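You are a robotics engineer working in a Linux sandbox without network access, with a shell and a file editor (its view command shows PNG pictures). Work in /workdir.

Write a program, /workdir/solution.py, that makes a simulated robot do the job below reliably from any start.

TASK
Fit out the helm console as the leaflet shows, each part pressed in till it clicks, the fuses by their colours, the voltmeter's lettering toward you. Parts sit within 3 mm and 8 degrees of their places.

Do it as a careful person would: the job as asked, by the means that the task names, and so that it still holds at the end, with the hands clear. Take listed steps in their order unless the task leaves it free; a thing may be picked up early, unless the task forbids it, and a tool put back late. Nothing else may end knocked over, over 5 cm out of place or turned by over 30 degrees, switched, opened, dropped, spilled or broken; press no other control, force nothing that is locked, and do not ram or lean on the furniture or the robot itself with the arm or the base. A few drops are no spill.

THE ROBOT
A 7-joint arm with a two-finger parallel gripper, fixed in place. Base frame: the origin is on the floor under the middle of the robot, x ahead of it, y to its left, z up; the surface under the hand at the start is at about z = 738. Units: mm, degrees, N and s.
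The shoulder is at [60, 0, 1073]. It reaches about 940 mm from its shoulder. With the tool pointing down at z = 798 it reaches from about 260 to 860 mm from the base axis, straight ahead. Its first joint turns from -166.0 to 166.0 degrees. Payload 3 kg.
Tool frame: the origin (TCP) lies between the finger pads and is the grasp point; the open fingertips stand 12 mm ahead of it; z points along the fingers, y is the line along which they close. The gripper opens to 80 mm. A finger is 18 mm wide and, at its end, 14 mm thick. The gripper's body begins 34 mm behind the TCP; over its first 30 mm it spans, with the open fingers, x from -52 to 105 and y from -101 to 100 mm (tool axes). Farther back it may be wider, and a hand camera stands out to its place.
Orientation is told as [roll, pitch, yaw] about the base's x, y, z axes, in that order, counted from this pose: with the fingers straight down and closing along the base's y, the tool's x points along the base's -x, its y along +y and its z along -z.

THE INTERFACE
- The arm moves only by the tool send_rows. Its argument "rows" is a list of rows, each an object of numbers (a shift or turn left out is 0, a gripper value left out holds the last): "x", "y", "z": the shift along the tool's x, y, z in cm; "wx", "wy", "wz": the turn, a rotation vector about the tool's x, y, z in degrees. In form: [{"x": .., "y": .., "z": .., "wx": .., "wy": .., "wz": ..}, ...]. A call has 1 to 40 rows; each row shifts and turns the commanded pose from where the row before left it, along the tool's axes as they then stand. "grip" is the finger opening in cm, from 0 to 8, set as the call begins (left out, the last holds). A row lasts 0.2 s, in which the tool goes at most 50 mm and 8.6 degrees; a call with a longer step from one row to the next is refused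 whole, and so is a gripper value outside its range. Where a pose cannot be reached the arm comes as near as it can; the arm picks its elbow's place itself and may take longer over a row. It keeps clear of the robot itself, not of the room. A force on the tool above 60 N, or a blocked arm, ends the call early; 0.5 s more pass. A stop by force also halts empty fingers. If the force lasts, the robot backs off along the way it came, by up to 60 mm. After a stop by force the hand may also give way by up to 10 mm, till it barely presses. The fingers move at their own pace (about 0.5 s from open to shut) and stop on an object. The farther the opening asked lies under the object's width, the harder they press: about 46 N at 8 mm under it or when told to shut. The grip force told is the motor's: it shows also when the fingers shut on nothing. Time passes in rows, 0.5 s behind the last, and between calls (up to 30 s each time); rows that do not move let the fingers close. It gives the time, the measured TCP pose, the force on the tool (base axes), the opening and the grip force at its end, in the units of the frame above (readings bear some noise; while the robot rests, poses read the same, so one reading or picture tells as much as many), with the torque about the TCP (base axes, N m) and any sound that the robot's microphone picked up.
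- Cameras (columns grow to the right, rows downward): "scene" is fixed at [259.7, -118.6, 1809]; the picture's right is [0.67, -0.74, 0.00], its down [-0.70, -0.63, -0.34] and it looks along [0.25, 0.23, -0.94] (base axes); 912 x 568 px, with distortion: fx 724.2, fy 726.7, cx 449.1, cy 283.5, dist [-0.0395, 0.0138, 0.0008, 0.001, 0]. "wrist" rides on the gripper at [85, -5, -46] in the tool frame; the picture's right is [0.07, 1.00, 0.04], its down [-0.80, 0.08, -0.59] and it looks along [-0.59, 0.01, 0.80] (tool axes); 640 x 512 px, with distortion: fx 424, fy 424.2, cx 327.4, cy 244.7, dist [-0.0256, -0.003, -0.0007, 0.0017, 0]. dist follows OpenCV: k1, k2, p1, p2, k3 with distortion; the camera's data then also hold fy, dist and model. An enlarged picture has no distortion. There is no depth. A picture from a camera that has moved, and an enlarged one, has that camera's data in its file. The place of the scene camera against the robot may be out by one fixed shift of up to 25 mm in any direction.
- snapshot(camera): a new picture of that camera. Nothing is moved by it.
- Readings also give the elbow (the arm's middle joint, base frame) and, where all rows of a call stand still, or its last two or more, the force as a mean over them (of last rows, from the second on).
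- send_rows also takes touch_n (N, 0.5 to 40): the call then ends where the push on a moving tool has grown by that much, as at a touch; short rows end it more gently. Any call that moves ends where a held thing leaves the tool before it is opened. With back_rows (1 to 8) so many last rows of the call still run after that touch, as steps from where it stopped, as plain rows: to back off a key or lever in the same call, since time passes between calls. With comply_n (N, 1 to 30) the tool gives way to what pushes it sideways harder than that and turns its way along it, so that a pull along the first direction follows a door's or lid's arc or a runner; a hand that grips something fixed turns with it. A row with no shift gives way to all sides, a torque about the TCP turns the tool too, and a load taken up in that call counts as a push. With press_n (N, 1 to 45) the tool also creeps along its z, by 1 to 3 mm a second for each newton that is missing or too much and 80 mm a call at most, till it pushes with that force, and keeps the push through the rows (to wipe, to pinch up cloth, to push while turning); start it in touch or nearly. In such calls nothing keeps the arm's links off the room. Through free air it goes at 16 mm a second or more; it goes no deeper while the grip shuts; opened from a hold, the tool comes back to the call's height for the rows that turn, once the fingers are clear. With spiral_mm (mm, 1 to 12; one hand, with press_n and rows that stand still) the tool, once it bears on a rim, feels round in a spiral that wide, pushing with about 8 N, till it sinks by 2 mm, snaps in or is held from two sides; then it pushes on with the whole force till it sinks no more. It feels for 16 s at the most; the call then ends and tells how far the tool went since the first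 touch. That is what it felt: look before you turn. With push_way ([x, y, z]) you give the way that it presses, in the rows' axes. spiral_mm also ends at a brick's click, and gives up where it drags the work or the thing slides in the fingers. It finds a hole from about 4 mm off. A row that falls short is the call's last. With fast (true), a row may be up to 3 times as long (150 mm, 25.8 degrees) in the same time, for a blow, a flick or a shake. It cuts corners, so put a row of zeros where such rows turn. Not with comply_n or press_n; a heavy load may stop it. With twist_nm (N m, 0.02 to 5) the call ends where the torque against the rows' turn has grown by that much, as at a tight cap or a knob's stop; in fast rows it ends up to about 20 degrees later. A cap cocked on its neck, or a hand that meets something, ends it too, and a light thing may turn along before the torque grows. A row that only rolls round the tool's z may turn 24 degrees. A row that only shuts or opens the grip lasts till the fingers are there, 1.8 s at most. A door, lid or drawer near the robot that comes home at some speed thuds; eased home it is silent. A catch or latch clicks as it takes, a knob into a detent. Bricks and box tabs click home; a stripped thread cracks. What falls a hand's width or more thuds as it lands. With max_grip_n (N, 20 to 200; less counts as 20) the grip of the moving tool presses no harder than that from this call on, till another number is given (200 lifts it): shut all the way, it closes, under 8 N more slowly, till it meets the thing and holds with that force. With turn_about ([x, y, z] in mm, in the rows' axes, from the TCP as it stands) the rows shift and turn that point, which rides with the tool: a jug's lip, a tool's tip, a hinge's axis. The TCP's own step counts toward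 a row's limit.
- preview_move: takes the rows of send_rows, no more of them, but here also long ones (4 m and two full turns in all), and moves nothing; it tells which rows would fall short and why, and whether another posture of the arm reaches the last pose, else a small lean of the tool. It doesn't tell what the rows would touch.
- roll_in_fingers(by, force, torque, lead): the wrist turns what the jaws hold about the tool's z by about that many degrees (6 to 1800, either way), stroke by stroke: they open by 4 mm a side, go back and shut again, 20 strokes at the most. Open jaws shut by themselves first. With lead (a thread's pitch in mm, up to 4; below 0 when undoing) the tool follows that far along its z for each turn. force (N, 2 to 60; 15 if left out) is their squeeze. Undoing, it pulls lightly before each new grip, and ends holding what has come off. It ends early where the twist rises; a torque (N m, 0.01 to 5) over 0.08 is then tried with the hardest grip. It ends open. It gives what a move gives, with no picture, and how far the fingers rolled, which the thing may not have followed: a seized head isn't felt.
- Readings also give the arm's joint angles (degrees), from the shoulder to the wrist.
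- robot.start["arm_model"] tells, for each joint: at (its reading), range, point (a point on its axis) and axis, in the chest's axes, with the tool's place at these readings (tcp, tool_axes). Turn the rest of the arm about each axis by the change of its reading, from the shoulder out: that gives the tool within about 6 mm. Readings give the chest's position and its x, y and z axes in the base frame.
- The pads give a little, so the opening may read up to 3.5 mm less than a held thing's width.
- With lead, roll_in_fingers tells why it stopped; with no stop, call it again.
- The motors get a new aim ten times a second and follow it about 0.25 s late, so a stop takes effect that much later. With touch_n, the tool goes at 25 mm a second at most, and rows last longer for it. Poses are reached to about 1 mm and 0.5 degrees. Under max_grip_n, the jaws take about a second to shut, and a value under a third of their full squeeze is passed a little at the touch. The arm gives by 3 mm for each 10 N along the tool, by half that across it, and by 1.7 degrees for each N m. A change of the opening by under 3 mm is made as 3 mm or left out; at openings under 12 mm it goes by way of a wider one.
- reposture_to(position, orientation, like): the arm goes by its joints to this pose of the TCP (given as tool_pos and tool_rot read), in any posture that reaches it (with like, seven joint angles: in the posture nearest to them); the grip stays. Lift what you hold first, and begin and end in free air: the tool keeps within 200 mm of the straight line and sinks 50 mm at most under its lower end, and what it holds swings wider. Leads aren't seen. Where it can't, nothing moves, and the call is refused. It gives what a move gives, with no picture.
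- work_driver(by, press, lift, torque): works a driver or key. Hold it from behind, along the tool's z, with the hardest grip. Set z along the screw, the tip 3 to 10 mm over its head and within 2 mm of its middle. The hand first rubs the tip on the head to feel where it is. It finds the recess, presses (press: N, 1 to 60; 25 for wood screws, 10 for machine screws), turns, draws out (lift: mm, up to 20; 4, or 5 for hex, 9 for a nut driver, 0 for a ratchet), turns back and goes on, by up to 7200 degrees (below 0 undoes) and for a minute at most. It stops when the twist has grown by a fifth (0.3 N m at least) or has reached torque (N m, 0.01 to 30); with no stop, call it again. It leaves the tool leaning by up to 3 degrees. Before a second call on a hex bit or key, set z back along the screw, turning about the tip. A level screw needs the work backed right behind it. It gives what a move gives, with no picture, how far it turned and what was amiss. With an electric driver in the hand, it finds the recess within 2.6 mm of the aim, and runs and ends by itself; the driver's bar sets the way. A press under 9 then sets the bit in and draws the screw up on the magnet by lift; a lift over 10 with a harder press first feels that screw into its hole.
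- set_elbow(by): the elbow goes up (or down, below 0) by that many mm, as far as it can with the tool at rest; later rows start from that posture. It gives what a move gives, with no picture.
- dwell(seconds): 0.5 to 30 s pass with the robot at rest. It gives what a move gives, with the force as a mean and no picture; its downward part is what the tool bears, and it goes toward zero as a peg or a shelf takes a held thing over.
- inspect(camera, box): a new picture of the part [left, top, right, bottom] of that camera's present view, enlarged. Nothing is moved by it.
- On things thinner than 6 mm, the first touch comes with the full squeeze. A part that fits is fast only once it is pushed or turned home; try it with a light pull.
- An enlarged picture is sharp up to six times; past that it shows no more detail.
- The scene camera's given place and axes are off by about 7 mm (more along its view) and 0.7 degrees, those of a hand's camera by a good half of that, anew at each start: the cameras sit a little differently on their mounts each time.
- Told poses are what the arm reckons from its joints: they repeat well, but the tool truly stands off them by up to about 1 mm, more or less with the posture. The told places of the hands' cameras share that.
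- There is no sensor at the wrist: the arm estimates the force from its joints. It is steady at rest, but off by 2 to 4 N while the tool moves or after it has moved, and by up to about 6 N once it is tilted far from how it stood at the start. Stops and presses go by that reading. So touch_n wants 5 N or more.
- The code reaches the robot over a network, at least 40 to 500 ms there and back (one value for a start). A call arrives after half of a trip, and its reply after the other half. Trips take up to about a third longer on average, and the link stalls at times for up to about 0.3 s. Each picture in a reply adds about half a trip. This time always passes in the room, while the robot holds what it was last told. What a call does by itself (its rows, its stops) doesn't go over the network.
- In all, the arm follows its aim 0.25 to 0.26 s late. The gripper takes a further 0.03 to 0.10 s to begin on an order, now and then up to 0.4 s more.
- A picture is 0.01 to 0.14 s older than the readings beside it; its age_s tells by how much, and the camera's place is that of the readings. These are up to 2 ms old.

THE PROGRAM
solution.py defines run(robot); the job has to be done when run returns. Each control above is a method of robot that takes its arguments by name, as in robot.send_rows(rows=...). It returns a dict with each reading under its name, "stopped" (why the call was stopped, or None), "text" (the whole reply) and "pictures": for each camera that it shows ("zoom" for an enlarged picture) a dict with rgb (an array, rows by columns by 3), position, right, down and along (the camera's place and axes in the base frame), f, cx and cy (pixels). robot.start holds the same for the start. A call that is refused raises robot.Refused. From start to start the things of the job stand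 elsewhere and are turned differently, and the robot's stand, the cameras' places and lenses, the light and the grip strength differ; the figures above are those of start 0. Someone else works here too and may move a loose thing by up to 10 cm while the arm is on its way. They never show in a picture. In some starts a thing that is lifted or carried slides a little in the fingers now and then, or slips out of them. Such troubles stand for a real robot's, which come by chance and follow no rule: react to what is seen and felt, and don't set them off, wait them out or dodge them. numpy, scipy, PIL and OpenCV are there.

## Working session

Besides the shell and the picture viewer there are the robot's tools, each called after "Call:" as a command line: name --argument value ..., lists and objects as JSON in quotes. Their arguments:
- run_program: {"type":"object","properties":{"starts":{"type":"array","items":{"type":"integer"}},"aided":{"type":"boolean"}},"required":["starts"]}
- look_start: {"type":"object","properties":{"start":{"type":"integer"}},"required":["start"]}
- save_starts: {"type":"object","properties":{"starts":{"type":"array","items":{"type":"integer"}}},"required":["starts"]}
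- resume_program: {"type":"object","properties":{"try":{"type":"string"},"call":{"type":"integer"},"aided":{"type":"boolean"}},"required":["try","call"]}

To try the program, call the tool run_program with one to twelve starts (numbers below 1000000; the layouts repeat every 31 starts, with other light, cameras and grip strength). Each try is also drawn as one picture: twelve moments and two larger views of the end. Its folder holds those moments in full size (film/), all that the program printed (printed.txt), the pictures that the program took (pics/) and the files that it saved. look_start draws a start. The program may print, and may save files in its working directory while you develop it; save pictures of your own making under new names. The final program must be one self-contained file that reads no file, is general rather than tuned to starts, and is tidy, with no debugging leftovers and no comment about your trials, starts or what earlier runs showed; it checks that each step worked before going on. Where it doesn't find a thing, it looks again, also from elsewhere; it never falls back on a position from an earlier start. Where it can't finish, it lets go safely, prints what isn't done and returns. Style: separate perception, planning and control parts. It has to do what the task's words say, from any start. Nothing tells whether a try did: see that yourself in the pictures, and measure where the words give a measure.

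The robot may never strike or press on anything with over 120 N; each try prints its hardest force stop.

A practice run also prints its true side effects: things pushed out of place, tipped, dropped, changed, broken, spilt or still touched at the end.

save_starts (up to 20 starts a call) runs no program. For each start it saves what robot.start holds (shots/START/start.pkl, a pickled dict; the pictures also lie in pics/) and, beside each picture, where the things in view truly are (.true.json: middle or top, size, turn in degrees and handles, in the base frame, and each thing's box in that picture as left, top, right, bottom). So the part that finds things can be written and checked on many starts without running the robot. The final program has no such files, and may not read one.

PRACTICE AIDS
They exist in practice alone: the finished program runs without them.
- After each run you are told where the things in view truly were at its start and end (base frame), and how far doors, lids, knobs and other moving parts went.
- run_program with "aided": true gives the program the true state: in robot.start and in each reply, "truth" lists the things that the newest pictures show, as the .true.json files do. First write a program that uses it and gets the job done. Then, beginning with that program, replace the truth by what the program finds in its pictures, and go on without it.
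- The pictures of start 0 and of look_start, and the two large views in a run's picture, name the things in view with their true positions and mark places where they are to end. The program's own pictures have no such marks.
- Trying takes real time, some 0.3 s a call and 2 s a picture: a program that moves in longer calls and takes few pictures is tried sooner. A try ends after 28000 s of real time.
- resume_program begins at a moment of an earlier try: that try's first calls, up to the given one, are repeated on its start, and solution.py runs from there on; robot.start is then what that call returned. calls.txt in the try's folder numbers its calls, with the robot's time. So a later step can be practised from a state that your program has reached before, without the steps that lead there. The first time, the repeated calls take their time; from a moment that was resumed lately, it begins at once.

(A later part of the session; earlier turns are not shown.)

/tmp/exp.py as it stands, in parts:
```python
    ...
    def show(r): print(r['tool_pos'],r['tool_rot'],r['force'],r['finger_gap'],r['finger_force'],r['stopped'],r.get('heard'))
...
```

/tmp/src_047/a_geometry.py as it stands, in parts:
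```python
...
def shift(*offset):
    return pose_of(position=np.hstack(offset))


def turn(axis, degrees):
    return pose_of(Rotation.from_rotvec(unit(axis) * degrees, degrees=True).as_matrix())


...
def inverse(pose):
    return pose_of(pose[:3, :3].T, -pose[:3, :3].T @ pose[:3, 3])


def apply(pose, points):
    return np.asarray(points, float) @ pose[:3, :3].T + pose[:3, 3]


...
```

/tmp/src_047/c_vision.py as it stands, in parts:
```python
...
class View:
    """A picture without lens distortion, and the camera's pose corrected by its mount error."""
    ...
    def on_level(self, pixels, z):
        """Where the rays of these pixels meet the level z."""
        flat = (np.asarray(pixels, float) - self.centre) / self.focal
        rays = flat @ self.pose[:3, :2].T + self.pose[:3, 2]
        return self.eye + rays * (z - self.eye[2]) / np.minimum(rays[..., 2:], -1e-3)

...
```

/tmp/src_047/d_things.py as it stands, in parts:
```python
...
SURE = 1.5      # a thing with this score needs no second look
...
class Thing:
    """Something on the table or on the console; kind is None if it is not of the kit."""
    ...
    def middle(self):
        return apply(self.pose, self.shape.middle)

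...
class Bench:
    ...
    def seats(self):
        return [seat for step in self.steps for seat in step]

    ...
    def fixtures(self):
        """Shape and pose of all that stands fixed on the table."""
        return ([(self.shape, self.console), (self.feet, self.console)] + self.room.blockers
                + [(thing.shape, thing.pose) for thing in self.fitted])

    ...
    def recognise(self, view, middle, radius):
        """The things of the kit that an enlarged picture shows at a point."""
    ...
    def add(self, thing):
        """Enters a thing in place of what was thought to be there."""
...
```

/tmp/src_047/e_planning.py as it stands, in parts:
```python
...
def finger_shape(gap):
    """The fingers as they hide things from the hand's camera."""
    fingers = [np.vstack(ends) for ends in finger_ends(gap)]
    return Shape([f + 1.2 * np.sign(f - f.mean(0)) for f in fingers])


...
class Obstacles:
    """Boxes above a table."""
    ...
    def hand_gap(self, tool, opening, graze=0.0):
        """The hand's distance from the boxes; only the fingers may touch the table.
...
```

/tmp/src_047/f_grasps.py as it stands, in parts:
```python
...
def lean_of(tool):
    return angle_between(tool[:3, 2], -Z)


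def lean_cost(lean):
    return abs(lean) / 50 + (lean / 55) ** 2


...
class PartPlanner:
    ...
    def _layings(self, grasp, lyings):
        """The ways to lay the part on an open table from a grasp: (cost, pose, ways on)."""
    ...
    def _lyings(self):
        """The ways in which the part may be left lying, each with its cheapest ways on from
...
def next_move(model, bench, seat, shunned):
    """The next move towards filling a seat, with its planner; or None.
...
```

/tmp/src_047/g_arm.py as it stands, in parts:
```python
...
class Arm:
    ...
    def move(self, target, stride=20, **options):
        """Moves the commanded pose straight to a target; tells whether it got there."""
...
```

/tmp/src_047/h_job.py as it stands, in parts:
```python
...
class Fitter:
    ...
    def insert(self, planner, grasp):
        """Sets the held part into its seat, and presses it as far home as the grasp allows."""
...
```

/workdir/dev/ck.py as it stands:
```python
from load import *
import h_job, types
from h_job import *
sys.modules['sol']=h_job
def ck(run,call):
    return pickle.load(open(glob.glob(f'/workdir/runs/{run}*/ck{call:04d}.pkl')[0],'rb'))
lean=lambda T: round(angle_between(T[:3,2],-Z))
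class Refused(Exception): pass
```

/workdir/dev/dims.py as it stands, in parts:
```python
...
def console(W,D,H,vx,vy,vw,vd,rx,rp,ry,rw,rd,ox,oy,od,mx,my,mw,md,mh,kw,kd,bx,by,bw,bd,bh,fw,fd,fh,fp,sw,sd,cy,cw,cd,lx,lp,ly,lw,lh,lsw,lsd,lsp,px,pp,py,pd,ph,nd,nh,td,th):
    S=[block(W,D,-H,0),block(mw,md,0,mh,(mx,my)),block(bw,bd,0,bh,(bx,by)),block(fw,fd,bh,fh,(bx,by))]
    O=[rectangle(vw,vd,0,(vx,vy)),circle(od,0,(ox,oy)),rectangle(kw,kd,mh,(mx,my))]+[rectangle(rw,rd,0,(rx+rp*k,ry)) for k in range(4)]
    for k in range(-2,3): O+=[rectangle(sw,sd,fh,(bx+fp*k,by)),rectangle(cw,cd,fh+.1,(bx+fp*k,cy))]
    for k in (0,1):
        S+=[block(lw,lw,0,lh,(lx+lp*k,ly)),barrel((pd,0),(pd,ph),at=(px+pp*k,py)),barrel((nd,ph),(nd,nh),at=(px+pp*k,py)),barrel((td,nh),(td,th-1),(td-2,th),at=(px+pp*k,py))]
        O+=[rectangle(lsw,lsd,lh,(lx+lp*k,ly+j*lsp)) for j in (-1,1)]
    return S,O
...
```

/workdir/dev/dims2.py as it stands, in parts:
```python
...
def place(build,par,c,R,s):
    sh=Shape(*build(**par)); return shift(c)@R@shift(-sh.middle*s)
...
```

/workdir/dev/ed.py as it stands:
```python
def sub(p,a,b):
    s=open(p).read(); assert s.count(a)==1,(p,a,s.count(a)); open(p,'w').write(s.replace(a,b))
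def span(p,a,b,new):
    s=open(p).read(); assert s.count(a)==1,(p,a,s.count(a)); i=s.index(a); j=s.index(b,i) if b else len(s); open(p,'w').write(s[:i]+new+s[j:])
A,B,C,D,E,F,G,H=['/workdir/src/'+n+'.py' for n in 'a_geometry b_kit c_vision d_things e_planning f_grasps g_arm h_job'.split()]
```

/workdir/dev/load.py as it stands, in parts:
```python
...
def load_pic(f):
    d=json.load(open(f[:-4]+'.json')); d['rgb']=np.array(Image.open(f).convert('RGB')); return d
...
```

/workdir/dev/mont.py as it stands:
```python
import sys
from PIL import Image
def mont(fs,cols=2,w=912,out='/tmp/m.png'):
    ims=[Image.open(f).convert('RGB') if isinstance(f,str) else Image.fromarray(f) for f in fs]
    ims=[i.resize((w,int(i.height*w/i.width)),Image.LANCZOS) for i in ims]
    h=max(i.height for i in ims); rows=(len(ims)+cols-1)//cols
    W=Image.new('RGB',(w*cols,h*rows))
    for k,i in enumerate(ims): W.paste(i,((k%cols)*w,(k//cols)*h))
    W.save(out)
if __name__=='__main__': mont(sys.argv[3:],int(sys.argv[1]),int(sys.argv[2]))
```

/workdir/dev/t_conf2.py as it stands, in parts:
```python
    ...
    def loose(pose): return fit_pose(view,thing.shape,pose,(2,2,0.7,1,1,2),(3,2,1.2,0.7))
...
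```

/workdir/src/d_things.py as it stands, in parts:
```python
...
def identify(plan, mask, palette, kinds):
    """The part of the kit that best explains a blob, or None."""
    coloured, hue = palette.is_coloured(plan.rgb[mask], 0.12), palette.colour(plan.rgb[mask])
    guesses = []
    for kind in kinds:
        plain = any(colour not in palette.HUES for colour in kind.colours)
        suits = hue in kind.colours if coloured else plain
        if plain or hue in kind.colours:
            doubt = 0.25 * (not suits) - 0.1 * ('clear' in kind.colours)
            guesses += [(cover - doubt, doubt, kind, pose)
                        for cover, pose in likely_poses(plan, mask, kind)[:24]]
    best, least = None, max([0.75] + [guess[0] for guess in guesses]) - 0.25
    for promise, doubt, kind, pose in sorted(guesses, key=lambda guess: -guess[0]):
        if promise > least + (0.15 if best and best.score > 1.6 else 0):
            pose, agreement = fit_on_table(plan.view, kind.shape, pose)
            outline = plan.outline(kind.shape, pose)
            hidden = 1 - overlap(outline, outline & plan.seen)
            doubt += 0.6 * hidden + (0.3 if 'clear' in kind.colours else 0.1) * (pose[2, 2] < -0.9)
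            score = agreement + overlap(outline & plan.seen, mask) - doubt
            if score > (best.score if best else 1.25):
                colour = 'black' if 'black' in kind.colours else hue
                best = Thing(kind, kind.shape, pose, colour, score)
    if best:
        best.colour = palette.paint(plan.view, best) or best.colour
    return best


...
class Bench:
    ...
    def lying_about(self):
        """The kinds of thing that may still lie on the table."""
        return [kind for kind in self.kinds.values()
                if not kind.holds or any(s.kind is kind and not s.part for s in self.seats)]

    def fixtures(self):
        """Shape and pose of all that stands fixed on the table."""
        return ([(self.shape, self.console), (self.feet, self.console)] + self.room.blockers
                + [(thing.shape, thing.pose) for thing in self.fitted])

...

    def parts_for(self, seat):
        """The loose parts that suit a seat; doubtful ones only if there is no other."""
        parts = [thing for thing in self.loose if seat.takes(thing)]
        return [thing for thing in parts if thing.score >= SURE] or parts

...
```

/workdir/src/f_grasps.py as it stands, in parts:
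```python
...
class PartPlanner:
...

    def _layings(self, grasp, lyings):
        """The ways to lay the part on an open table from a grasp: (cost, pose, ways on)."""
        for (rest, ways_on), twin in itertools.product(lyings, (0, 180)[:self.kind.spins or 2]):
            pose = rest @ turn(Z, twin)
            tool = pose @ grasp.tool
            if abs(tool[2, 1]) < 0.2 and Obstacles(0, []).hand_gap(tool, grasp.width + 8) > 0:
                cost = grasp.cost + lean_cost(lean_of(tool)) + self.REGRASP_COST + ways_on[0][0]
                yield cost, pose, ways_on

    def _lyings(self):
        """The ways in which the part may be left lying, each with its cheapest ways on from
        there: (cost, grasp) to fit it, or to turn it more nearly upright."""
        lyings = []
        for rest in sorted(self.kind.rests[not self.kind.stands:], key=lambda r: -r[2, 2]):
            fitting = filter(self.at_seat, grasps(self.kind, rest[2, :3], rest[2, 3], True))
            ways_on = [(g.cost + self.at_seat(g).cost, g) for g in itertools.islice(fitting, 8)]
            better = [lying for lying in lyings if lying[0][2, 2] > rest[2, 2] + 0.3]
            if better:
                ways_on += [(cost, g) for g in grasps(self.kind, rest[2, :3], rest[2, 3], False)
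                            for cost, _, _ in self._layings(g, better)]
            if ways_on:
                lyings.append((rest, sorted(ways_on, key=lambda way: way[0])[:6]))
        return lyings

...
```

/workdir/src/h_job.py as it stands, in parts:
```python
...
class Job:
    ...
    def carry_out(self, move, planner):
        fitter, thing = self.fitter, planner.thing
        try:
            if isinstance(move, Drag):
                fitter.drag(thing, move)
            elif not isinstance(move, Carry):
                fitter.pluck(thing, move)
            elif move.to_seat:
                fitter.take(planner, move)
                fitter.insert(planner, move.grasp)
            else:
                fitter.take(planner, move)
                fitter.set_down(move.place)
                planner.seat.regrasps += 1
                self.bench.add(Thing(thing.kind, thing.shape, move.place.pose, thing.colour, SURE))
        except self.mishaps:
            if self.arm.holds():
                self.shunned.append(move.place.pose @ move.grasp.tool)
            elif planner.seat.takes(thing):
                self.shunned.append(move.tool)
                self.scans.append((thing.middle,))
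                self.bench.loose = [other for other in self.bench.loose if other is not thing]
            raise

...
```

View /workdir/runs/047_start262/film.png

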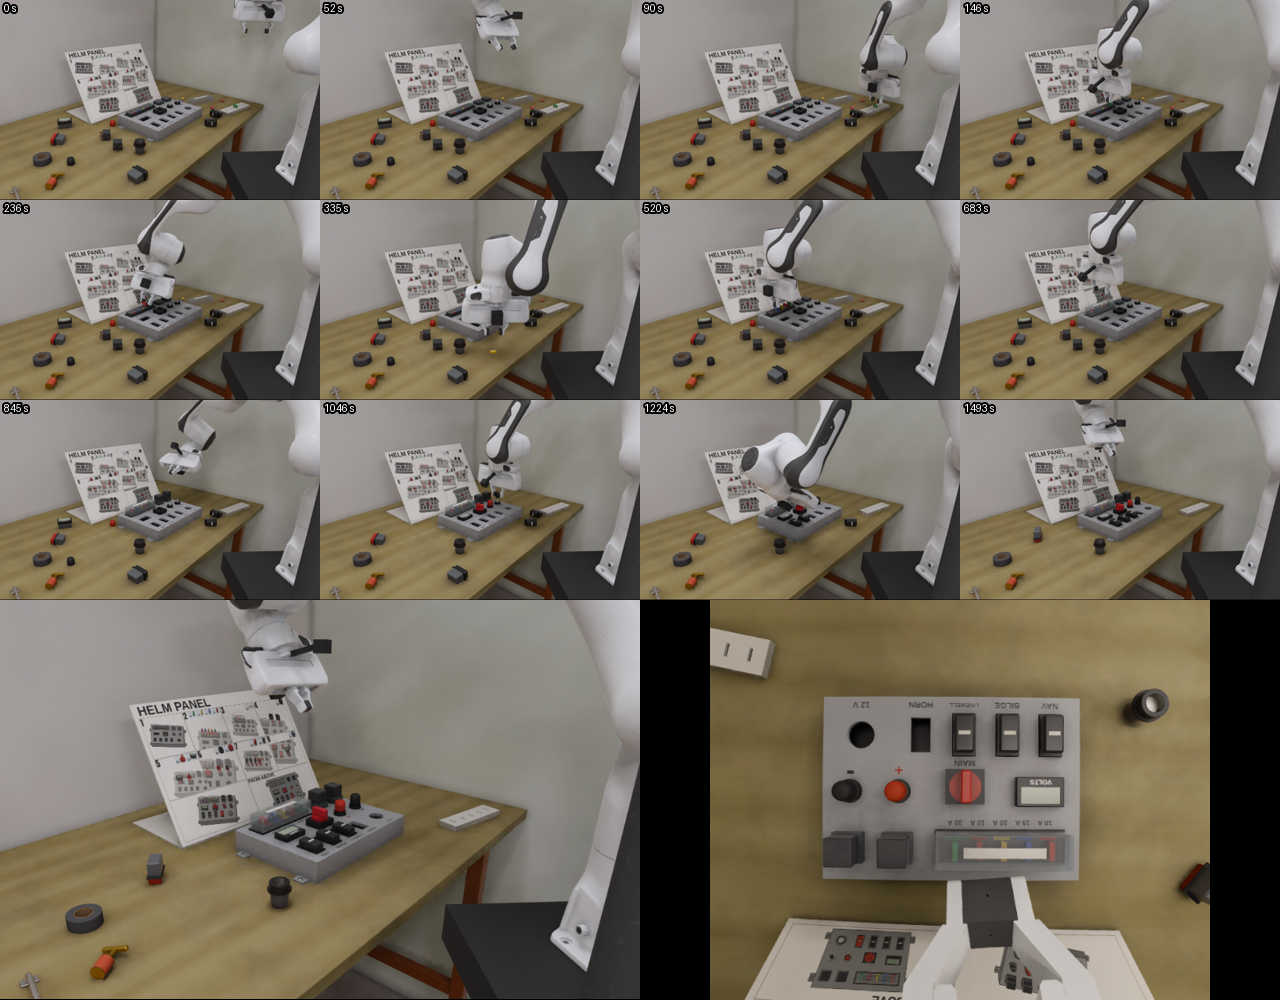

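```bash
cd /workdir; tail -22 runs/047_start262/calls.txt | cut -c1-200; grep -v "s send_rows$\|s reposture_to$\|s snapshot$\|s inspect$" runs/047_start26[02347]/calls.txt | cut -c1-220; cat src/g_arm.py; python3 dev/build.py abcdefgh dev/trace.py
```

```text
915 1472.3 s reposture_to
916 1472.3 s snapshot
917 1474.0 s reposture_to
918 1474.1 s snapshot
919 1477.1 s reposture_to
920 1477.2 s snapshot
921 1478.9 s reposture_to
922 1478.9 s snapshot
923 1481.6 s reposture_to
924 1481.6 s snapshot
925 1483.0 s reposture_to
926 1483.1 s snapshot
927 1484.7 s reposture_to
928 1484.7 s snapshot
929 1486.3 s reposture_to
930 1486.4 s snapshot
931 1488.5 s reposture_to
932 1488.5 s snapshot
933 1491.3 s reposture_to
934 1491.3 s snapshot
935 1492.5 s reposture_to
936 1492.6 s snapshot
from e_planning import *  # BUILD-DROP


# ======================================================================================
# Control: the arm and its camera
# ======================================================================================

class Setback(Exception):
    """A step did not work; the job looks again and tries anew."""


class NoWay(Setback):
    """The arm cannot get to a posture."""


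class Arm:
    """The robot's controls, in terms of poses."""

    def __init__(self, robot):
        self.robot = robot
        self.model = ArmModel(robot.start)
        self.clicks = 0
        self.held, self.held_gap = None, 0.0        # the held part's pose is in tool axes
        self._read(robot.start)
        self.aim = self.pose                        # the commanded pose
        self.lens = View(robot.start['pictures']['wrist'])
        self.told_camera = inverse(self.pose) @ self.lens.told
        self.mount = np.eye(4)

    def _read(self, reply):
        self.pose = reading_pose(reply)
        self.joints, self.gap = np.array(reply['joint angles']), reply['finger_gap']
        self.force = np.array(reply['force'])
        self.clicks += any(sound in str(reply.get('heard')) for sound in ('click', 'snap'))
        return reply

    def move(self, target, stride=20, **options):
        """Moves the commanded pose straight to a target; tells whether it got there."""
        six, (distance, angle) = difference(self.aim, target), apart(self.aim, target)
        count = int(np.clip(np.ceil(max(distance / stride, angle / 6)), 1, 40))
        rows = []
        for k in range(count):
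            axes = nudged(self.aim, six * k / count)[:3, :3]
            row = np.hstack([six[:3] @ axes / 10, six[3:] @ axes]) / count
            rows.append(dict(zip(('x', 'y', 'z', 'wx', 'wy', 'wz'), row.tolist())))
        stopped = self._read(self.robot.send_rows(rows=rows, **options))['stopped']
        if not stopped:
            self.aim = target
        elif "row's line" in stopped:
            got = difference(self.aim, self.pose)[:3] @ unit(six[:3])
            self.aim = nudged(self.aim, six * got / max(distance, 0.1))
        else:
            self.aim = self.pose
        return not stopped

    def rise(self, height, stride=20, **options):
        return self.move(shift(0, 0, height) @ self.aim, stride, **options)

    def grip(self, gap, force=200):
        self._read(self.robot.send_rows(rows=[{'z': 0}] * 2, max_grip_n=force,
                                        grip=float(np.clip(gap, 0, FULL_GAP)) / 10))

    def push(self, force, lowest):
        """Pushes straight down till something clicks, the force is reached or the tool is at a
        height, and eases off again; tells whether it clicked.

        The aim is led aside by as much as the arm will bend, so that the push stays straight.
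        """
        clicks, start, give = self.clicks, self.aim, self.model.give(self.joints, Z)
        offset, bias = start[2, 3] - self.pose[2, 3], np.clip(self.force[2], -3, 3)

        def aim(load):
            return nudged(shift(0, 0, self.pose[2, 3] + offset - start[2, 3]) @ start, -load * give)

        load = 0.0
        while self.clicks == clicks and load < force and self.pose[2, 3] > lowest:
            load, height = min(force, max(load + 2, self.force[2] - bias + 5)), self.pose[2, 3]
            if not self.move(aim(load), 0.8):
                break
            if self.pose[2, 3] < height - 1.5:      # it has given way
                load = min(load, 8)
        self.move(aim(0), 1.5)
        return self.clicks > clicks

    def hold(self, thing):
        self.held, self.held_gap = thing, self.gap

    def holds(self):
        return self.held is not None and self.gap > max(0.7, self.held_gap - 2.5)

    def release(self, gap):
        """Opens the fingers; wider, if they have sprung open and shut again on something else."""
        self.held = None
        self.grip(gap)
        if gap and self.gap > gap + 1:
            self.grip(self.gap + 5)

    def load(self):
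        """Points of the held part, in tool axes."""
        if not self.held:
            return np.zeros((0, 3))
        return apply(self.held.pose, box_skin(self.held.shape, 15))

    def swing(self, goal):
        """Goes to a posture by the joints; a way that the robot refuses is taken in halves."""
        span = np.abs(goal - self.joints).max()
        if span < 0.3 or self._reposture(goal):
            return
        if span < 10:
            raise NoWay('the robot refused a move')
        self.swing((self.joints + goal) / 2)
        self.swing(goal)

    def _reposture(self, goal):
        poses = self.model.tool_poses(np.linspace(self.joints, goal, 9))
        path = poses[:, :3, 3]
        bulge = np.linalg.norm(path - np.linspace(path[0], path[-1], 9), axis=1).max()
        if bulge > 120 or path[:, 2].min() < min(path[0, 2], path[-1, 2]) - 30:
            return False
        angles = Rotation.from_matrix((poses[-1] @ TOOL_DOWN)[:3, :3]).as_euler('xyz', True)
        try:
            reply = self.robot.reposture_to(position=path[-1].tolist(), orientation=angles.tolist(),
                                            like=goal.tolist())
        except self.robot.Refused:
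            return False
        stopped = self._read(reply)['stopped']
        self.aim = self.pose if stopped else poses[-1]
        if stopped:
            raise Setback(f'the arm stopped on its way: {stopped}')
        return True

    @property
    def camera(self):
        """The hand camera's pose in tool axes."""
        return self.told_camera @ self.mount

    def look(self, at=None, radius=0, past_load=True):
        """A picture from the hand's camera: the whole, or enlarged about a point."""
        blockers = [(finger_shape(self.gap), self.pose)]
        if self.held and past_load:
            load = self.load()
            blockers.append((Shape([load + 2 * unit(load - self.held.middle)]), self.pose))
        if at is None:
            picture = self.robot.snapshot(camera='wrist')['pictures']['wrist']
            return View(picture, self.mount, blockers)
        self.lens.pose, size = self.pose @ self.camera, self.lens.size
        half = size / 2 * np.clip(2 * radius * self.lens.pixels_per_mm(at) / size[1], 1 / 6, 1)
        middle = np.clip(self.lens.project(at), half, size - half)
        box = np.hstack([middle - half, middle + half]).round().tolist()
        picture = self.robot.inspect(camera='wrist', box=box)['pictures']['zoom']
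        return View(picture, self.mount, blockers)
```

Call:
run_program --starts '[262,267,264]'

```text
start 262: the program ran to its end; ended at 1423 s after 872 calls; force stops 0; side effects: none; picture: runs/048_start262/film.png
truly, at the start (base frame, mm): lamp rocker middle [51.0, 483.0, 747.0], turned 135.0 degrees; lamp rocker middle [462.0, 155.0, 747.0], turned -60.0 degrees; lamp rocker middle [377.0, 202.0, 747.0], turned 1.0 degrees; horn rocker middle [249.0, 756.0, 747.0], turned -88.0 degrees; voltmeter middle [370.0, 768.0, 749.0], turned -73.0 degrees; power outlet barrel middle [182.0, 478.0, 755.0], turned 51.0 degrees; main switch grip middle [609.0, 347.0, 751.0], turned 53.0 degrees; cube relay middle [274.0, 600.0, 749.0], turned 97.0 degrees; cube relay middle [201.0, 550.0, 749.0], turned -175.0 degrees; terminal boot middle [378.0, 586.0, 745.0], turned -151.0 degrees; terminal boot middle [122.0, 679.0, 745.0], turned -137.0 degrees; blade fuse middle [650.0, 74.0, 737.0], turned 30.0 degrees; blade fuse middle [642.0, 280.0, 737.0], turned -119.0 degrees; blade fuse middle [681.0, 262.0, 737.0], turned -120.0 degrees; blade fuse middle [553.0, 144.0, 737.0], turned -139.0 degrees; blade fuse middle [531.0, 47.0, 750.0], turned 125.0 degrees
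truly, at the end (base frame, mm): lamp rocker middle [300.0, 424.0, 772.0], turned 137.0 degrees; lamp rocker middle [371.0, 358.0, 772.0], turned 137.0 degrees; lamp rocker middle [335.0, 391.0, 772.0], turned -43.0 degrees; horn rocker middle [406.0, 326.0, 772.0], turned -43.0 degrees; voltmeter middle [353.0, 461.0, 773.0], turned -43.0 degrees; power outlet barrel middle [456.0, 280.0, 770.0], turned -116.0 degrees; main switch grip middle [409.0, 401.0, 795.0], turned 137.0 degrees; cube relay middle [549.0, 363.0, 796.0], turned -43.0 degrees; cube relay middle [509.0, 401.0, 796.0], turned -43.0 degrees; terminal boot middle [467.0, 355.0, 796.0], turned -131.0 degrees; terminal boot middle [507.0, 318.0, 796.0], turned 58.0 degrees; blade fuse middle [388.0, 512.0, 792.0], turned 137.0 degrees; blade fuse middle [407.0, 494.0, 792.0], turned -43.0 degrees; blade fuse middle [426.0, 478.0, 792.0], turned -42.0 degrees; blade fuse middle [444.0, 460.0, 792.0], turned -43.0 degrees; blade fuse middle [463.0, 443.0, 792.0], turned -43.0 degrees
clear cover: the part slipped out of the fingers
All parts are pressed home.

start 267: the program ran to its end; ended at 1683 s after 932 calls; force stops 0; side effects: none; picture: runs/048_start267/film.png
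truly, at the start (base frame, mm): lamp rocker middle [376.0, 786.0, 749.0], turned 170.0 degrees; lamp rocker middle [189.0, 423.0, 749.0], turned 125.0 degrees; lamp rocker middle [577.0, 355.0, 749.0], turned -82.0 degrees; horn rocker middle [288.0, 728.0, 749.0], turned 19.0 degrees; voltmeter middle [216.0, 313.0, 752.0], turned -59.0 degrees; power outlet barrel middle [-47.0, 690.0, 758.0], turned -89.0 degrees; main switch grip middle [135.0, 551.0, 754.0], turned -105.0 degrees; cube relay middle [127.0, 454.0, 751.0], turned -38.0 degrees; cube relay middle [244.0, 606.0, 751.0], turned -61.0 degrees; terminal boot middle [146.0, 636.0, 747.0], turned -113.0 degrees; terminal boot middle [60.0, 727.0, 747.0], turned 89.0 degrees; blade fuse middle [571.0, 122.0, 739.0], turned -63.0 degrees; blade fuse middle [340.0, 159.0, 739.0], turned 115.0 degrees; blade fuse middle [674.0, 208.0, 739.0], turned -47.0 degrees; blade fuse middle [377.0, 215.0, 739.0], turned 0.0 degrees; blade fuse middle [617.0, 219.0, 739.0], turned -128.0 degrees
truly, at the end (base frame, mm): lamp rocker middle [316.0, 392.0, 774.0], turned -46.0 degrees; lamp rocker middle [282.0, 428.0, 774.0], turned 134.0 degrees; lamp rocker middle [249.0, 463.0, 774.0], turned 134.0 degrees; horn rocker middle [349.0, 357.0, 774.0], turned -46.0 degrees; voltmeter middle [304.0, 497.0, 775.0], turned -46.0 degrees; power outlet barrel middle [396.0, 308.0, 773.0], turned 131.0 degrees; main switch grip middle [357.0, 433.0, 798.0], turned 134.0 degrees; cube relay middle [495.0, 387.0, 799.0], turned -47.0 degrees; cube relay middle [457.0, 427.0, 799.0], turned -47.0 degrees; terminal boot middle [412.0, 384.0, 799.0], turned -157.0 degrees; terminal boot middle [450.0, 344.0, 799.0], turned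 164.0 degrees; blade fuse middle [395.0, 491.0, 795.0], turned -46.0 degrees; blade fuse middle [360.0, 527.0, 795.0], turned -46.0 degrees; blade fuse middle [378.0, 509.0, 795.0], turned -48.0 degrees; blade fuse middle [343.0, 546.0, 795.0], turned -45.0 degrees; blade fuse middle [413.0, 472.0, 795.0], turned -47.0 degrees
blue fuse: from close by, the part is not as it was seen
black rocker: the part is not as it was seen
red rocker: the grasp missed
All parts are pressed home.

start 264: the program ran to its end; ended at 1735 s after 919 calls; force stops 0; side effects: none; picture: runs/048_start264/film.png
truly, at the start (base frame, mm): lamp rocker middle [120.0, 523.0, 747.0], turned 12.0 degrees; lamp rocker middle [644.0, 556.0, 747.0], turned 55.0 degrees; lamp rocker middle [-61.0, 665.0, 747.0], turned 11.0 degrees; horn rocker middle [37.0, 601.0, 747.0], turned -67.0 degrees; voltmeter middle [134.0, 727.0, 750.0], turned -96.0 degrees; power outlet barrel middle [203.0, 391.0, 755.0], turned -65.0 degrees; main switch grip middle [158.0, 833.0, 751.0], turned -68.0 degrees; cube relay middle [528.0, 501.0, 749.0], turned 14.0 degrees; cube relay middle [44.0, 694.0, 749.0], turned 17.0 degrees; terminal boot middle [71.0, 422.0, 745.0], turned 34.0 degrees; terminal boot middle [126.0, 611.0, 745.0], turned -46.0 degrees; blade fuse middle [677.0, 282.0, 738.0], turned 12.0 degrees; blade fuse middle [486.0, 438.0, 738.0], turned -143.0 degrees; blade fuse middle [547.0, 189.0, 738.0], turned -9.0 degrees; blade fuse middle [490.0, 374.0, 738.0], turned -158.0 degrees; blade fuse middle [381.0, 296.0, 738.0], turned 165.0 degrees
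truly, at the end (base frame, mm): lamp rocker middle [205.0, 520.0, 770.0], turned 139.0 degrees; lamp rocker middle [238.0, 490.0, 770.0], turned -42.0 degrees; lamp rocker middle [271.0, 460.0, 770.0], turned 138.0 degrees; horn rocker middle [305.0, 431.0, 770.0], turned -42.0 degrees; voltmeter middle [253.0, 555.0, 771.0], turned -42.0 degrees; power outlet barrel middle [351.0, 390.0, 768.0], turned -106.0 degrees; main switch grip middle [306.0, 501.0, 792.0], turned 139.0 degrees; cube relay middle [435.0, 469.0, 793.0], turned -42.0 degrees; cube relay middle [398.0, 502.0, 793.0], turned -42.0 degrees; terminal boot middle [360.0, 460.0, 793.0], turned -9.0 degrees; terminal boot middle [397.0, 426.0, 793.0], turned -87.0 degrees; blade fuse middle [285.0, 603.0, 789.0], turned -42.0 degrees; blade fuse middle [302.0, 587.0, 789.0], turned -42.0 degrees; blade fuse middle [320.0, 571.0, 789.0], turned -41.0 degrees; blade fuse middle [337.0, 556.0, 789.0], turned -41.0 degrees; blade fuse middle [354.0, 540.0, 789.0], turned -42.0 degrees
red fuse: from close by, the part is not as it was seen
black rocker: the robot refused a move
black rocker: the robot refused a move
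All parts are pressed home.
```

```bash
cd /workdir; sed -n '/^class Palette/,/^class Room/p' src/d_things.py; grep -n "rocker\|SETBACK\|STRAY" runs/048_start262/log.txt | tail -22 | cut -c1-190
```

```text
class Palette:
    """Tells colours apart, given how the grey panel and the table look in this light."""

    HUES = {'red': (2, -0.6, -1.4), 'yellow': (1.2, 0.8, -2), 'green': (-1.4, 1.9, -0.5),
            'blue': (-1, 0, 1)}

    def __init__(self, view, console, shape):
        plan = Plan(view, console, (-230, -170), (230, 170), 2)
        tint, light = tint_and_light(plan.rgb)
        covered = plan.outline(shape, console)
        panel = plan.seen & covered & (light > np.median(light[plan.seen & covered]))
        self.grey = np.median(tint[panel], axis=0)
        self.table = np.median(tint[plan.seen & ~covered], axis=0) - self.grey

    def _split(self, rgb):
        """Tint, its part along the table's tint, the size of its other part, and light."""
        tint, light = tint_and_light(rgb)
        tint = tint - self.grey
        along = tint @ unit(self.table)
        across = np.linalg.norm(tint - along[..., None] * unit(self.table), axis=-1)
        return tint, along, across, light

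    def bare(self, plan):
        """The cells of a plan that show the table, in light or in shade."""
        rgb = cv2.GaussianBlur(plan.rgb, (0, 0), 0.5 / plan.step)
        tint, along, across, light = self._split(rgb)
        usual = np.linalg.norm(self.table)
        bare = plan.seen & (along > 0.55 * usual) & (along < usual + 0.22) & (across < 0.13)
        looks = np.dstack([tint, light])
        window = (int(70 / plan.step),) * 2
        for _ in range(2):
            sure = grown(bare, -2 / plan.step)
            if not sure.any():
                return sure
            around = ((cv2.blur(looks * sure[..., None], window) + 0.02 * np.median(looks[sure], 0))
                      / (cv2.blur(1.0 * sure, window) + 0.02)[..., None])
            allowed = 0.025 + 0.25 * np.linalg.norm(around[..., :3], axis=2)
            bare = (plan.seen & (np.linalg.norm(tint - around[..., :3], axis=2) < allowed)
                    & (light > around[..., 3] - 0.65) & (light < around[..., 3] + 0.4))
        return bare

    def strength(self, rgb):
        """How far pixels are from every blend of grey and the table's tint."""
        _, along, across, _ = self._split(rgb)
        beyond = np.maximum(-along, along - np.linalg.norm(self.table))
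        return np.hypot(across, np.maximum(beyond, 0)) * (rgb.max(-1) > 55)

    def is_coloured(self, rgb, share):
        return len(rgb) > 0 and np.mean(self.strength(rgb) > 0.2) > share

    def _name(self, hue):
        return max(self.HUES, key=lambda name: unit(self.HUES[name]) @ hue)

    def colour(self, rgb):
        """The name of the strongest colour among some pixels."""
        strength = self.strength(rgb)
        strongest = rgb[strength >= np.quantile(strength, 0.75)]
        return self._name(np.median(self._split(strongest)[0], axis=0))

    def colour_against(self, rgb, white):
        """The colour of some pixels, however pale, beside white ones; or None if they have none."""
        hue = np.median(self._split(rgb)[0], axis=0) - np.median(self._split(white)[0], axis=0)
        return self._name(hue) if np.linalg.norm(hue) > 0.08 else None

    def paint(self, view, thing):
        """Which of its possible colours a part has, or None if the picture does not tell."""
        kind = thing.kind
        if len(kind.colours) == 1:
            return kind.colours[0]
        head = kind.shape.solids[kind.holds[0][1]]
        core = np.array(list(itertools.product(np.linspace(0.2, 0.8, 5), repeat=3)))
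        points = apply(thing.pose, head.min(0) + core * np.ptp(head, axis=0))
        points = points[view.shows(points)]
        if len(points) < len(core) / 2:
            return None
        rgb = view.sample(view.project(points)[None])[0]
        if 'black' not in kind.colours:
            return self.colour(rgb) if self.is_coloured(rgb, 0.25) else None
        if np.mean(self._split(rgb)[0] @ (1, -1.5, 0.5) > 0.33) > 0.2:     # glare turns red to pink
            return 'red'
        return 'black' if unit(view.eye - thing.middle) @ thing.pose[:3, 2] > -0.2 else None


class Room:
878:[737] CONFIRM rocker True [-0.  -0.2 -0.   0.   0.  -0. ]
893:[749] ADD black rocker [266.  -30.  -29.2] 1.5 [1.  0.  0.1]
894:[749] PLAN black rocker [266.  -30.  -29.2] up [1.  0.  0.1] (False, 'w', 42, 'lean', 34, 50, 'cost', array([1.4, 0.2, 0. , 5.1]), 'proud', 0.0) 3.7 s
898:[753] CONFIRM rocker True [ 1.3 -0.  -0.  -0.   0.   0.5]
902:[757] CONFIRM rocker True [-0.3  0.2 -0.  -0.   0.  -0.1]
917:[769] ADD black rocker [266.  -30.  -20.9] 1.5 [0. 0. 1.]
918:[769] PLAN black rocker [266.  -30.  -20.9] up [0. 0. 1.] (True, 'w', 22, 'lean', 0, 0, 'cost', array([0.1, 0. , 0. , 0.1]), 'proud', 0.0) 0.2 s
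922:[773] CONFIRM rocker True [-0.   0.1 -0.   0.  -0.  -0.1]
926:[777] CONFIRM rocker True [-0.  -0.1  0.   0.  -0.   0.2]
937:[785] HOME [371.  358.3 793.6] black rocker lean 1 proud 0.0 entry 25.5
941:[788] TAP rocker [371.  358.3 793.6] below rim 23.8
951:[796] SEAT black rocker True
952:[796] PLAN red rocker [-374.4  148.4  -30. ] up [ 1.  -0.   0.1] (False, 'w', 41, 'lean', 6, 6, 'cost', array([0.9, 0. , 0. , 6.2]), 'proud', 0.0) 2.5 s
956:[800] CONFIRM rocker True [ 0.8 -0.9  0.   0.   0.  -0.2]
960:[804] CONFIRM rocker True [ 0.3 -0.3  0.   0.  -0.  -0.1]
975:[816] ADD red rocker [-284.    20.   -29.8] 1.5 [1.  0.  0.1]
976:[816] PLAN red rocker [-284.    20.   -29.8] up [1.  0.  0.1] (True, 'w', 42, 'lean', 34, 50, 'cost', array([1.5, 0. , 1.9, 3.4]), 'proud', 0.0) 1.9 s
980:[820] CONFIRM rocker True [-0.2  1.   0.   0.   0.   0.3]
984:[824] CONFIRM rocker True [ 3.2 -0.6  0.  -0.  -0.   1.9]
995:[832] HOME [408.4 323.6 795.4] red rocker lean 49 proud 0.0 entry 25.5
999:[835] TAP rocker [408.4 323.6 795.4] below rim 24.4
1008:[842] SEAT red rocker True
```

```bash
cd /workdir; cat dev/load.py; ls runs/047_start262/pics/*.png | sort -t/ -k4 -n | tail -62 | xargs -n1 basename | tr '\n' ' '; python3 dev/mont.py 6 300 $(ls runs/047_start262/pics/*.png | sort -t/ -k4 -n | tail -62 | grep zoom)
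```

```text
import sys; sys.path.insert(0,'/workdir/src')
import glob,json,pickle,time,re
from g_arm import *
from d_things import *
from PIL import Image
from mont import mont
np.set_printoptions(suppress=True,precision=2,linewidth=170)
def load_pic(f):
    d=json.load(open(f[:-4]+'.json')); d['rgb']=np.array(Image.open(f).convert('RGB')); return d
def load_run(r):
    console,scale,mount,cam=pickle.load(open(r+'/cal.pkl','rb'))
    out=[]
    for f in sorted(glob.glob(r+'/pics/*.png')):
        if 'scene' in f: continue
        v=View(load_pic(f),mount); v.blockers=[(finger_shape(80),v.told@inverse(cam))]; v.name=f.split('/')[-1][:-4]; out.append(v)
    return console,scale,[v for v in out if 'wrist' in v.name],[v for v in out if 'zoom' in v.name]
RUNS=sorted(glob.glob('/workdir/runs/009_*')+glob.glob('/workdir/runs/010_*'))
def draw(im,view,shape,pose,col=(0,255,0),n=500):
    p,_=shape.edge_points(*shape.seen_edges(apply(inverse(pose),view.eye),n)); p=apply(pose,p)
    for u in view.project(p[view.shows(p)]): cv2.circle(im,(u*8).round().astype(int),6,col,-1,cv2.LINE_AA,3)
    return im
847_wrist.png 856_wrist.png 857_zoom.png 861_zoom.png 863_zoom.png 868_wrist.png 869_zoom.png 883_wrist.png 884_zoom.png 888_zoom.png 890_zoom.png 895_zoom.png 896_wrist.png 904_wrist.png 905_zoom.png 909_zoom.png 911_zoom.png 917_wrist.png 918_zoom.png 920_wrist.png 922_wrist.png 924_wrist.png 925_zoom.png 927_wrist.png 929_wrist.png 931_wrist.png 933_wrist.png 935_wrist.png 937_wrist.png 941_wrist.png 942_zoom.png 944_wrist.png 945_zoom.png 946_zoom.png 947_zoom.png 949_wrist.png 951_wrist.png 954_wrist.png 955_zoom.png 957_wrist.png 958_zoom.png 960_wrist.png 961_zoom.png 963_wrist.png 965_wrist.png 967_wrist.png 969_wrist.png 971_wrist.png 973_wrist.png 975_wrist.png 977_wrist.png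 979_wrist.png 981_wrist.png 983_wrist.png 985_wrist.png 987_wrist.png 989_wrist.png 991_wrist.png 993_wrist.png 995_wrist.png 997_wrist.png 999_wrist.png 
```

View /tmp/m.png

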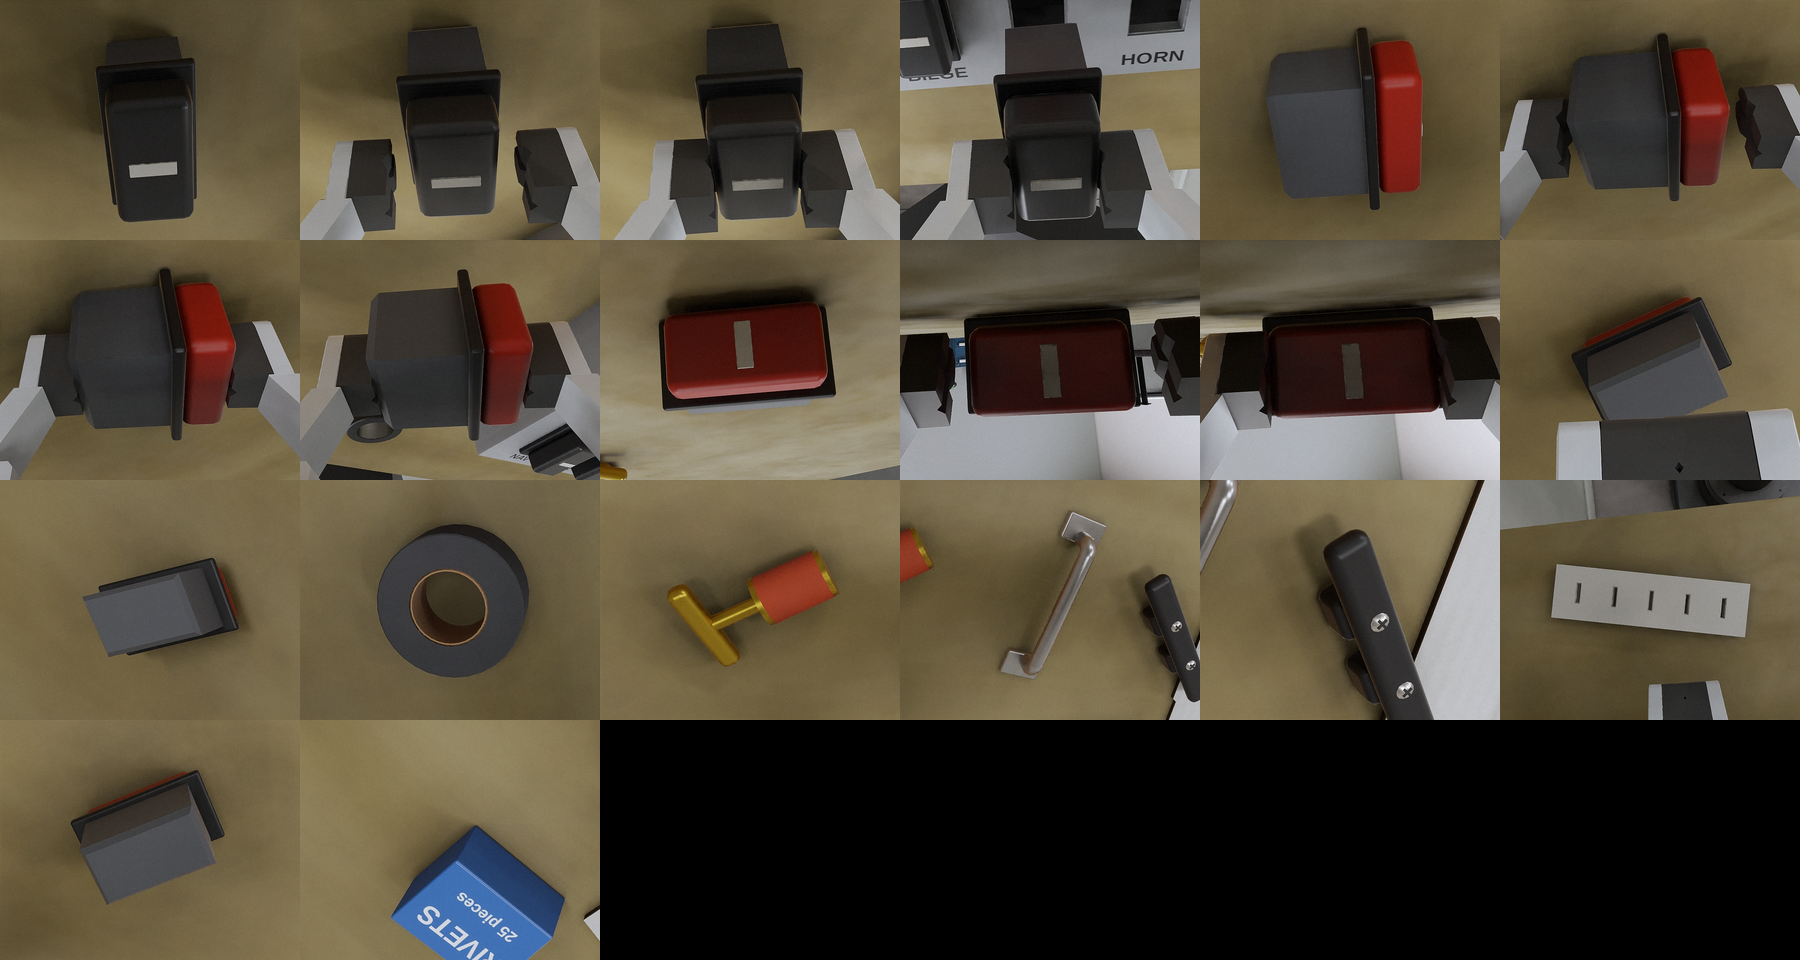

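```bash
cd /workdir/dev; python3 - <<'E'
from ed import *
sub(D,'''    """The part of the kit that best explains a blob, or None."""
''','''    """The part of the kit that best explains a blob, or None.

    kinds: those that it may be, each with the colours to choose from if its paint does not show.
    """
''')
sub(D,"""                colour = 'black' if 'black' in kind.colours else hue
""","""                colour = next(c for c in ('black', hue, *kinds[kind]) if c in kinds[kind])
""")
span(D,'''        """The kinds of thing that may still lie on the table."""''','''    def fixtures(self):''','''        """The kinds of thing that may still lie on the table, each with its possible colours."""
        kinds = {kind: kind.colours for kind in self.kinds.values() if not kind.holds}
        for seat in self.seats:
            if not seat.part:
                kinds.setdefault(seat.kind, []).append(seat.colour)
        return kinds

''')
E
cat > /tmp/t3.py <<'E'
import sys; sys.path.insert(0,'/workdir/dev')
from ck import *
job,=ck('048_start262',816)
b=job.bench; seat=next(s for s in b.seats if not s.done)
b.loose=[t for t in b.loose if t.kind is not seat.kind]
for n in (918,925,958):
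    v=View(load_pic(f'/workdir/runs/047_start262/pics/{n}_zoom.png'),job.arm.mount); v.blockers=[(finger_shape(0),v.told@inverse(job.arm.told_camera))]
    r=b.recognise(v,v.on_level(v.centre,b.table_z),50)
    print(n,[(t.kind.name,t.colour,round(t.score,2),t.middle,t.pose[2,:3]) for t in r])
b.add(r[0])
def sim(b,seat):
    s=''
    while not seat.part and len(s)<8:
        r=next_move(job.arm.model,b,seat,[])
        if not r: return s+'X'
        m,p=r; t=p.thing
        if isinstance(m,Drag): t.pose=shift(m.way)@t.pose; s+='d'
        elif m.to_seat: return s+'S%.0f'%m.cost+('p' if m.place.proud else '')
        else: b.loose.remove(t); b.add(Thing(t.kind,t.shape,m.place.pose,t.colour,SURE)); p.seat.regrasps+=1; s+='r'
    return s
print(sim(b,seat))
spot=r[0].middle[:2]
for name,kind in b.kinds.items():
    if not kind.holds: continue
    k=max(i for i,s in enumerate(b.seats) if s.kind is kind); seat=b.seats[k]
    for i,s in enumerate(b.seats): s.part=Thing(s.kind,s.kind.shape,b.console@shift(s.place),s.colour) if i<k else None
    for rest in kind.rests:
        seat.regrasps=0; b.loose=[Thing(kind,kind.shape,shift(spot,b.table_z)@turn(Z,40)@rest,seat.colour,SURE)]
        print(name,rest[2,:3],sim(b,seat),flush=True)
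E
timeout 550 python3 /tmp/t3.py; cat inject.py
```

```text
918 []
925 []
958 [('rocker', 'red', np.float64(1.65), array([268.39, 694.08, 755.65]), array([-0., -0., -1.]))]
rS3
fuse [0. 0. 1.] S4p
fuse [1.   0.   0.04] S5
fuse [-0.  0. -1.] dddddddd
fuse [0.   1.   0.03] rS8p
cover [0. 0. 1.] S0
cover [-0.  0. -1.] dddddddd
cover [ 0. -1.  0.] dddddddd
relay [0. 0. 1.] S0
relay [-0.  0. -1.] rS3
relay [ 0. -1.  0.] rS3
relay [-1.  0.  0.] rS3
switch grip [0. 0. 1.] S0
switch grip [ 0.8  0.  -0.6] rS1
switch grip [-0.  0. -1.] rrS1
switch grip [0.67 0.   0.75] S1
switch grip [-0.47  0.88 -0.01] dddddddd
switch grip [ 0.47  0.88 -0.01] dddddddd
switch grip [ 0. -1.  0.] rS4
switch grip [0.   0.76 0.64] S2
switch grip [ 0.52 -0.63  0.57] X
switch grip [-0.52 -0.63  0.57] X
voltmeter [0. 0. 1.] S0
voltmeter [-0.  0. -1.] dddddddd
voltmeter [0.   0.99 0.14] rS0
voltmeter [ 0.   -0.99  0.14] rS4
voltmeter [-0.99  0.    0.14] rS2
voltmeter [0.99 0.   0.14] rS2
voltmeter [0.85 0.   0.53] S2
voltmeter [-0.85  0.    0.53] S3p
boot [0. 0. 1.] S0
boot [-0.  0. -1.] dddddddd
boot [-1.  0.  0.] rS3
rocker [0. 0. 1.] S0
rocker [0.99 0.   0.1 ] S4
rocker [-0.  0. -1.] rrS3
rocker [0.   0.98 0.21] S3
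outlet [0. 0. 1.] S0
outlet [-0.98  0.    0.18] rS0
outlet [-0.  0. -1.] X
_rng = np.random.default_rng(1)
_feel_in, _line_up = Fitter.feel_in, Fitter.line_up
_dropped = set()
def _feel(self, planner, grasp):
    global _rng
    if not _dropped: _rng = np.random.default_rng(int(self.bench.scale * 1e5)); _dropped.add(0)
    a, r = _rng.uniform(0, 2 * np.pi), _rng.uniform(0.5, 1.8) * planner.kind.play
    _STATE['off'] = r * np.array([np.cos(a), np.sin(a)])
    if planner.seat not in _dropped and _rng.random() < DROP[planner.kind.name]:
        _dropped.add(planner.seat)
        _line_up(self, planner, grasp)
        log('DROP', planner.seat)
        self.arm.grip(self.arm.gap + 5); self.arm.grip(0)
    _dropped.add(planner.seat)
    return _feel_in(self, planner, grasp)
def _inject(self, planner, grasp):
    stop, home = _line_up(self, planner, grasp)
    log('INJECT', _STATE['off'])
    return stop, shift(_STATE['off'], 0) @ home
Fitter.feel_in, Fitter.line_up = _feel, _inject
DROP = {'fuse': .25, 'cover': .4, 'relay': .3, 'switch grip': .4, 'voltmeter': .4, 'boot': .25, 'rocker': .2, 'outlet': .4}
def _work(self):
    for seat in self.bench.seats: self.fill(seat)
Job.work = _work
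```

```bash
cd /workdir/dev; python3 - <<'E'
from ed import *
span(F,'''    def _layings(self, grasp, lyings):''','''    def _lyings(self):''','''    def _layings(self, grasp, lyings):
        """The ways to lay the part on an open table from a grasp: (cost, pose, ways on).

        Where the hand meets the table first, the part has to sink the last few millimetres alone.
        """
        for (rest, ways_on), twin in itertools.product(lyings, (0, 180)[:self.kind.spins or 2]):
            for sink in (0, 3, 6, 10):
                pose = shift(0, 0, sink) @ rest @ turn(Z, twin)
                tool = pose @ grasp.tool
                if abs(tool[2, 1]) < 0.2 and Obstacles(0, []).hand_gap(tool, grasp.width + 8) > 0:
                    cost = grasp.cost + lean_cost(lean_of(tool)) + self.REGRASP_COST + ways_on[0][0]
                    yield cost + 3 * np.sqrt(sink), pose, ways_on
                    break

''')
sub(H,"""                self.bench.add(Thing(thing.kind, thing.shape, move.place.pose, thing.colour, SURE))
""","""                self.bench.lay(thing, move.place.pose)
""")
sub(D,"""    def parts_for(self, seat):""",'''    def lay(self, thing, pose):
        """Enters a part that was let go in a pose on the table or just over it."""
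        sink = apply(pose, thing.shape.points)[:, 2].min() - self.table_z
        self.add(Thing(thing.kind, thing.shape, shift(0, 0, -sink) @ pose, thing.colour, SURE))

    def parts_for(self, seat):''')
E
sed -i 's/b.add(Thing(t.kind,t.shape,m.place.pose,t.colour,SURE)); p.seat.regrasps+=1; s+=.r./b.lay(t,m.place.pose); p.seat.regrasps+=1; s+="r%.0f(%.0f)"%(apply(m.place.pose,t.shape.points)[:,2].min()-b.table_z,m.cost)/' /tmp/t3.py; sed -i 's/len(s)<8/len(s)<24 and s.count("d")<2/' /tmp/t3.py; timeout 560 python3 /tmp/t3.py | tail -n +5 | paste - - | column -t -s$'\t'
```

```text
bash: column: command not found
```

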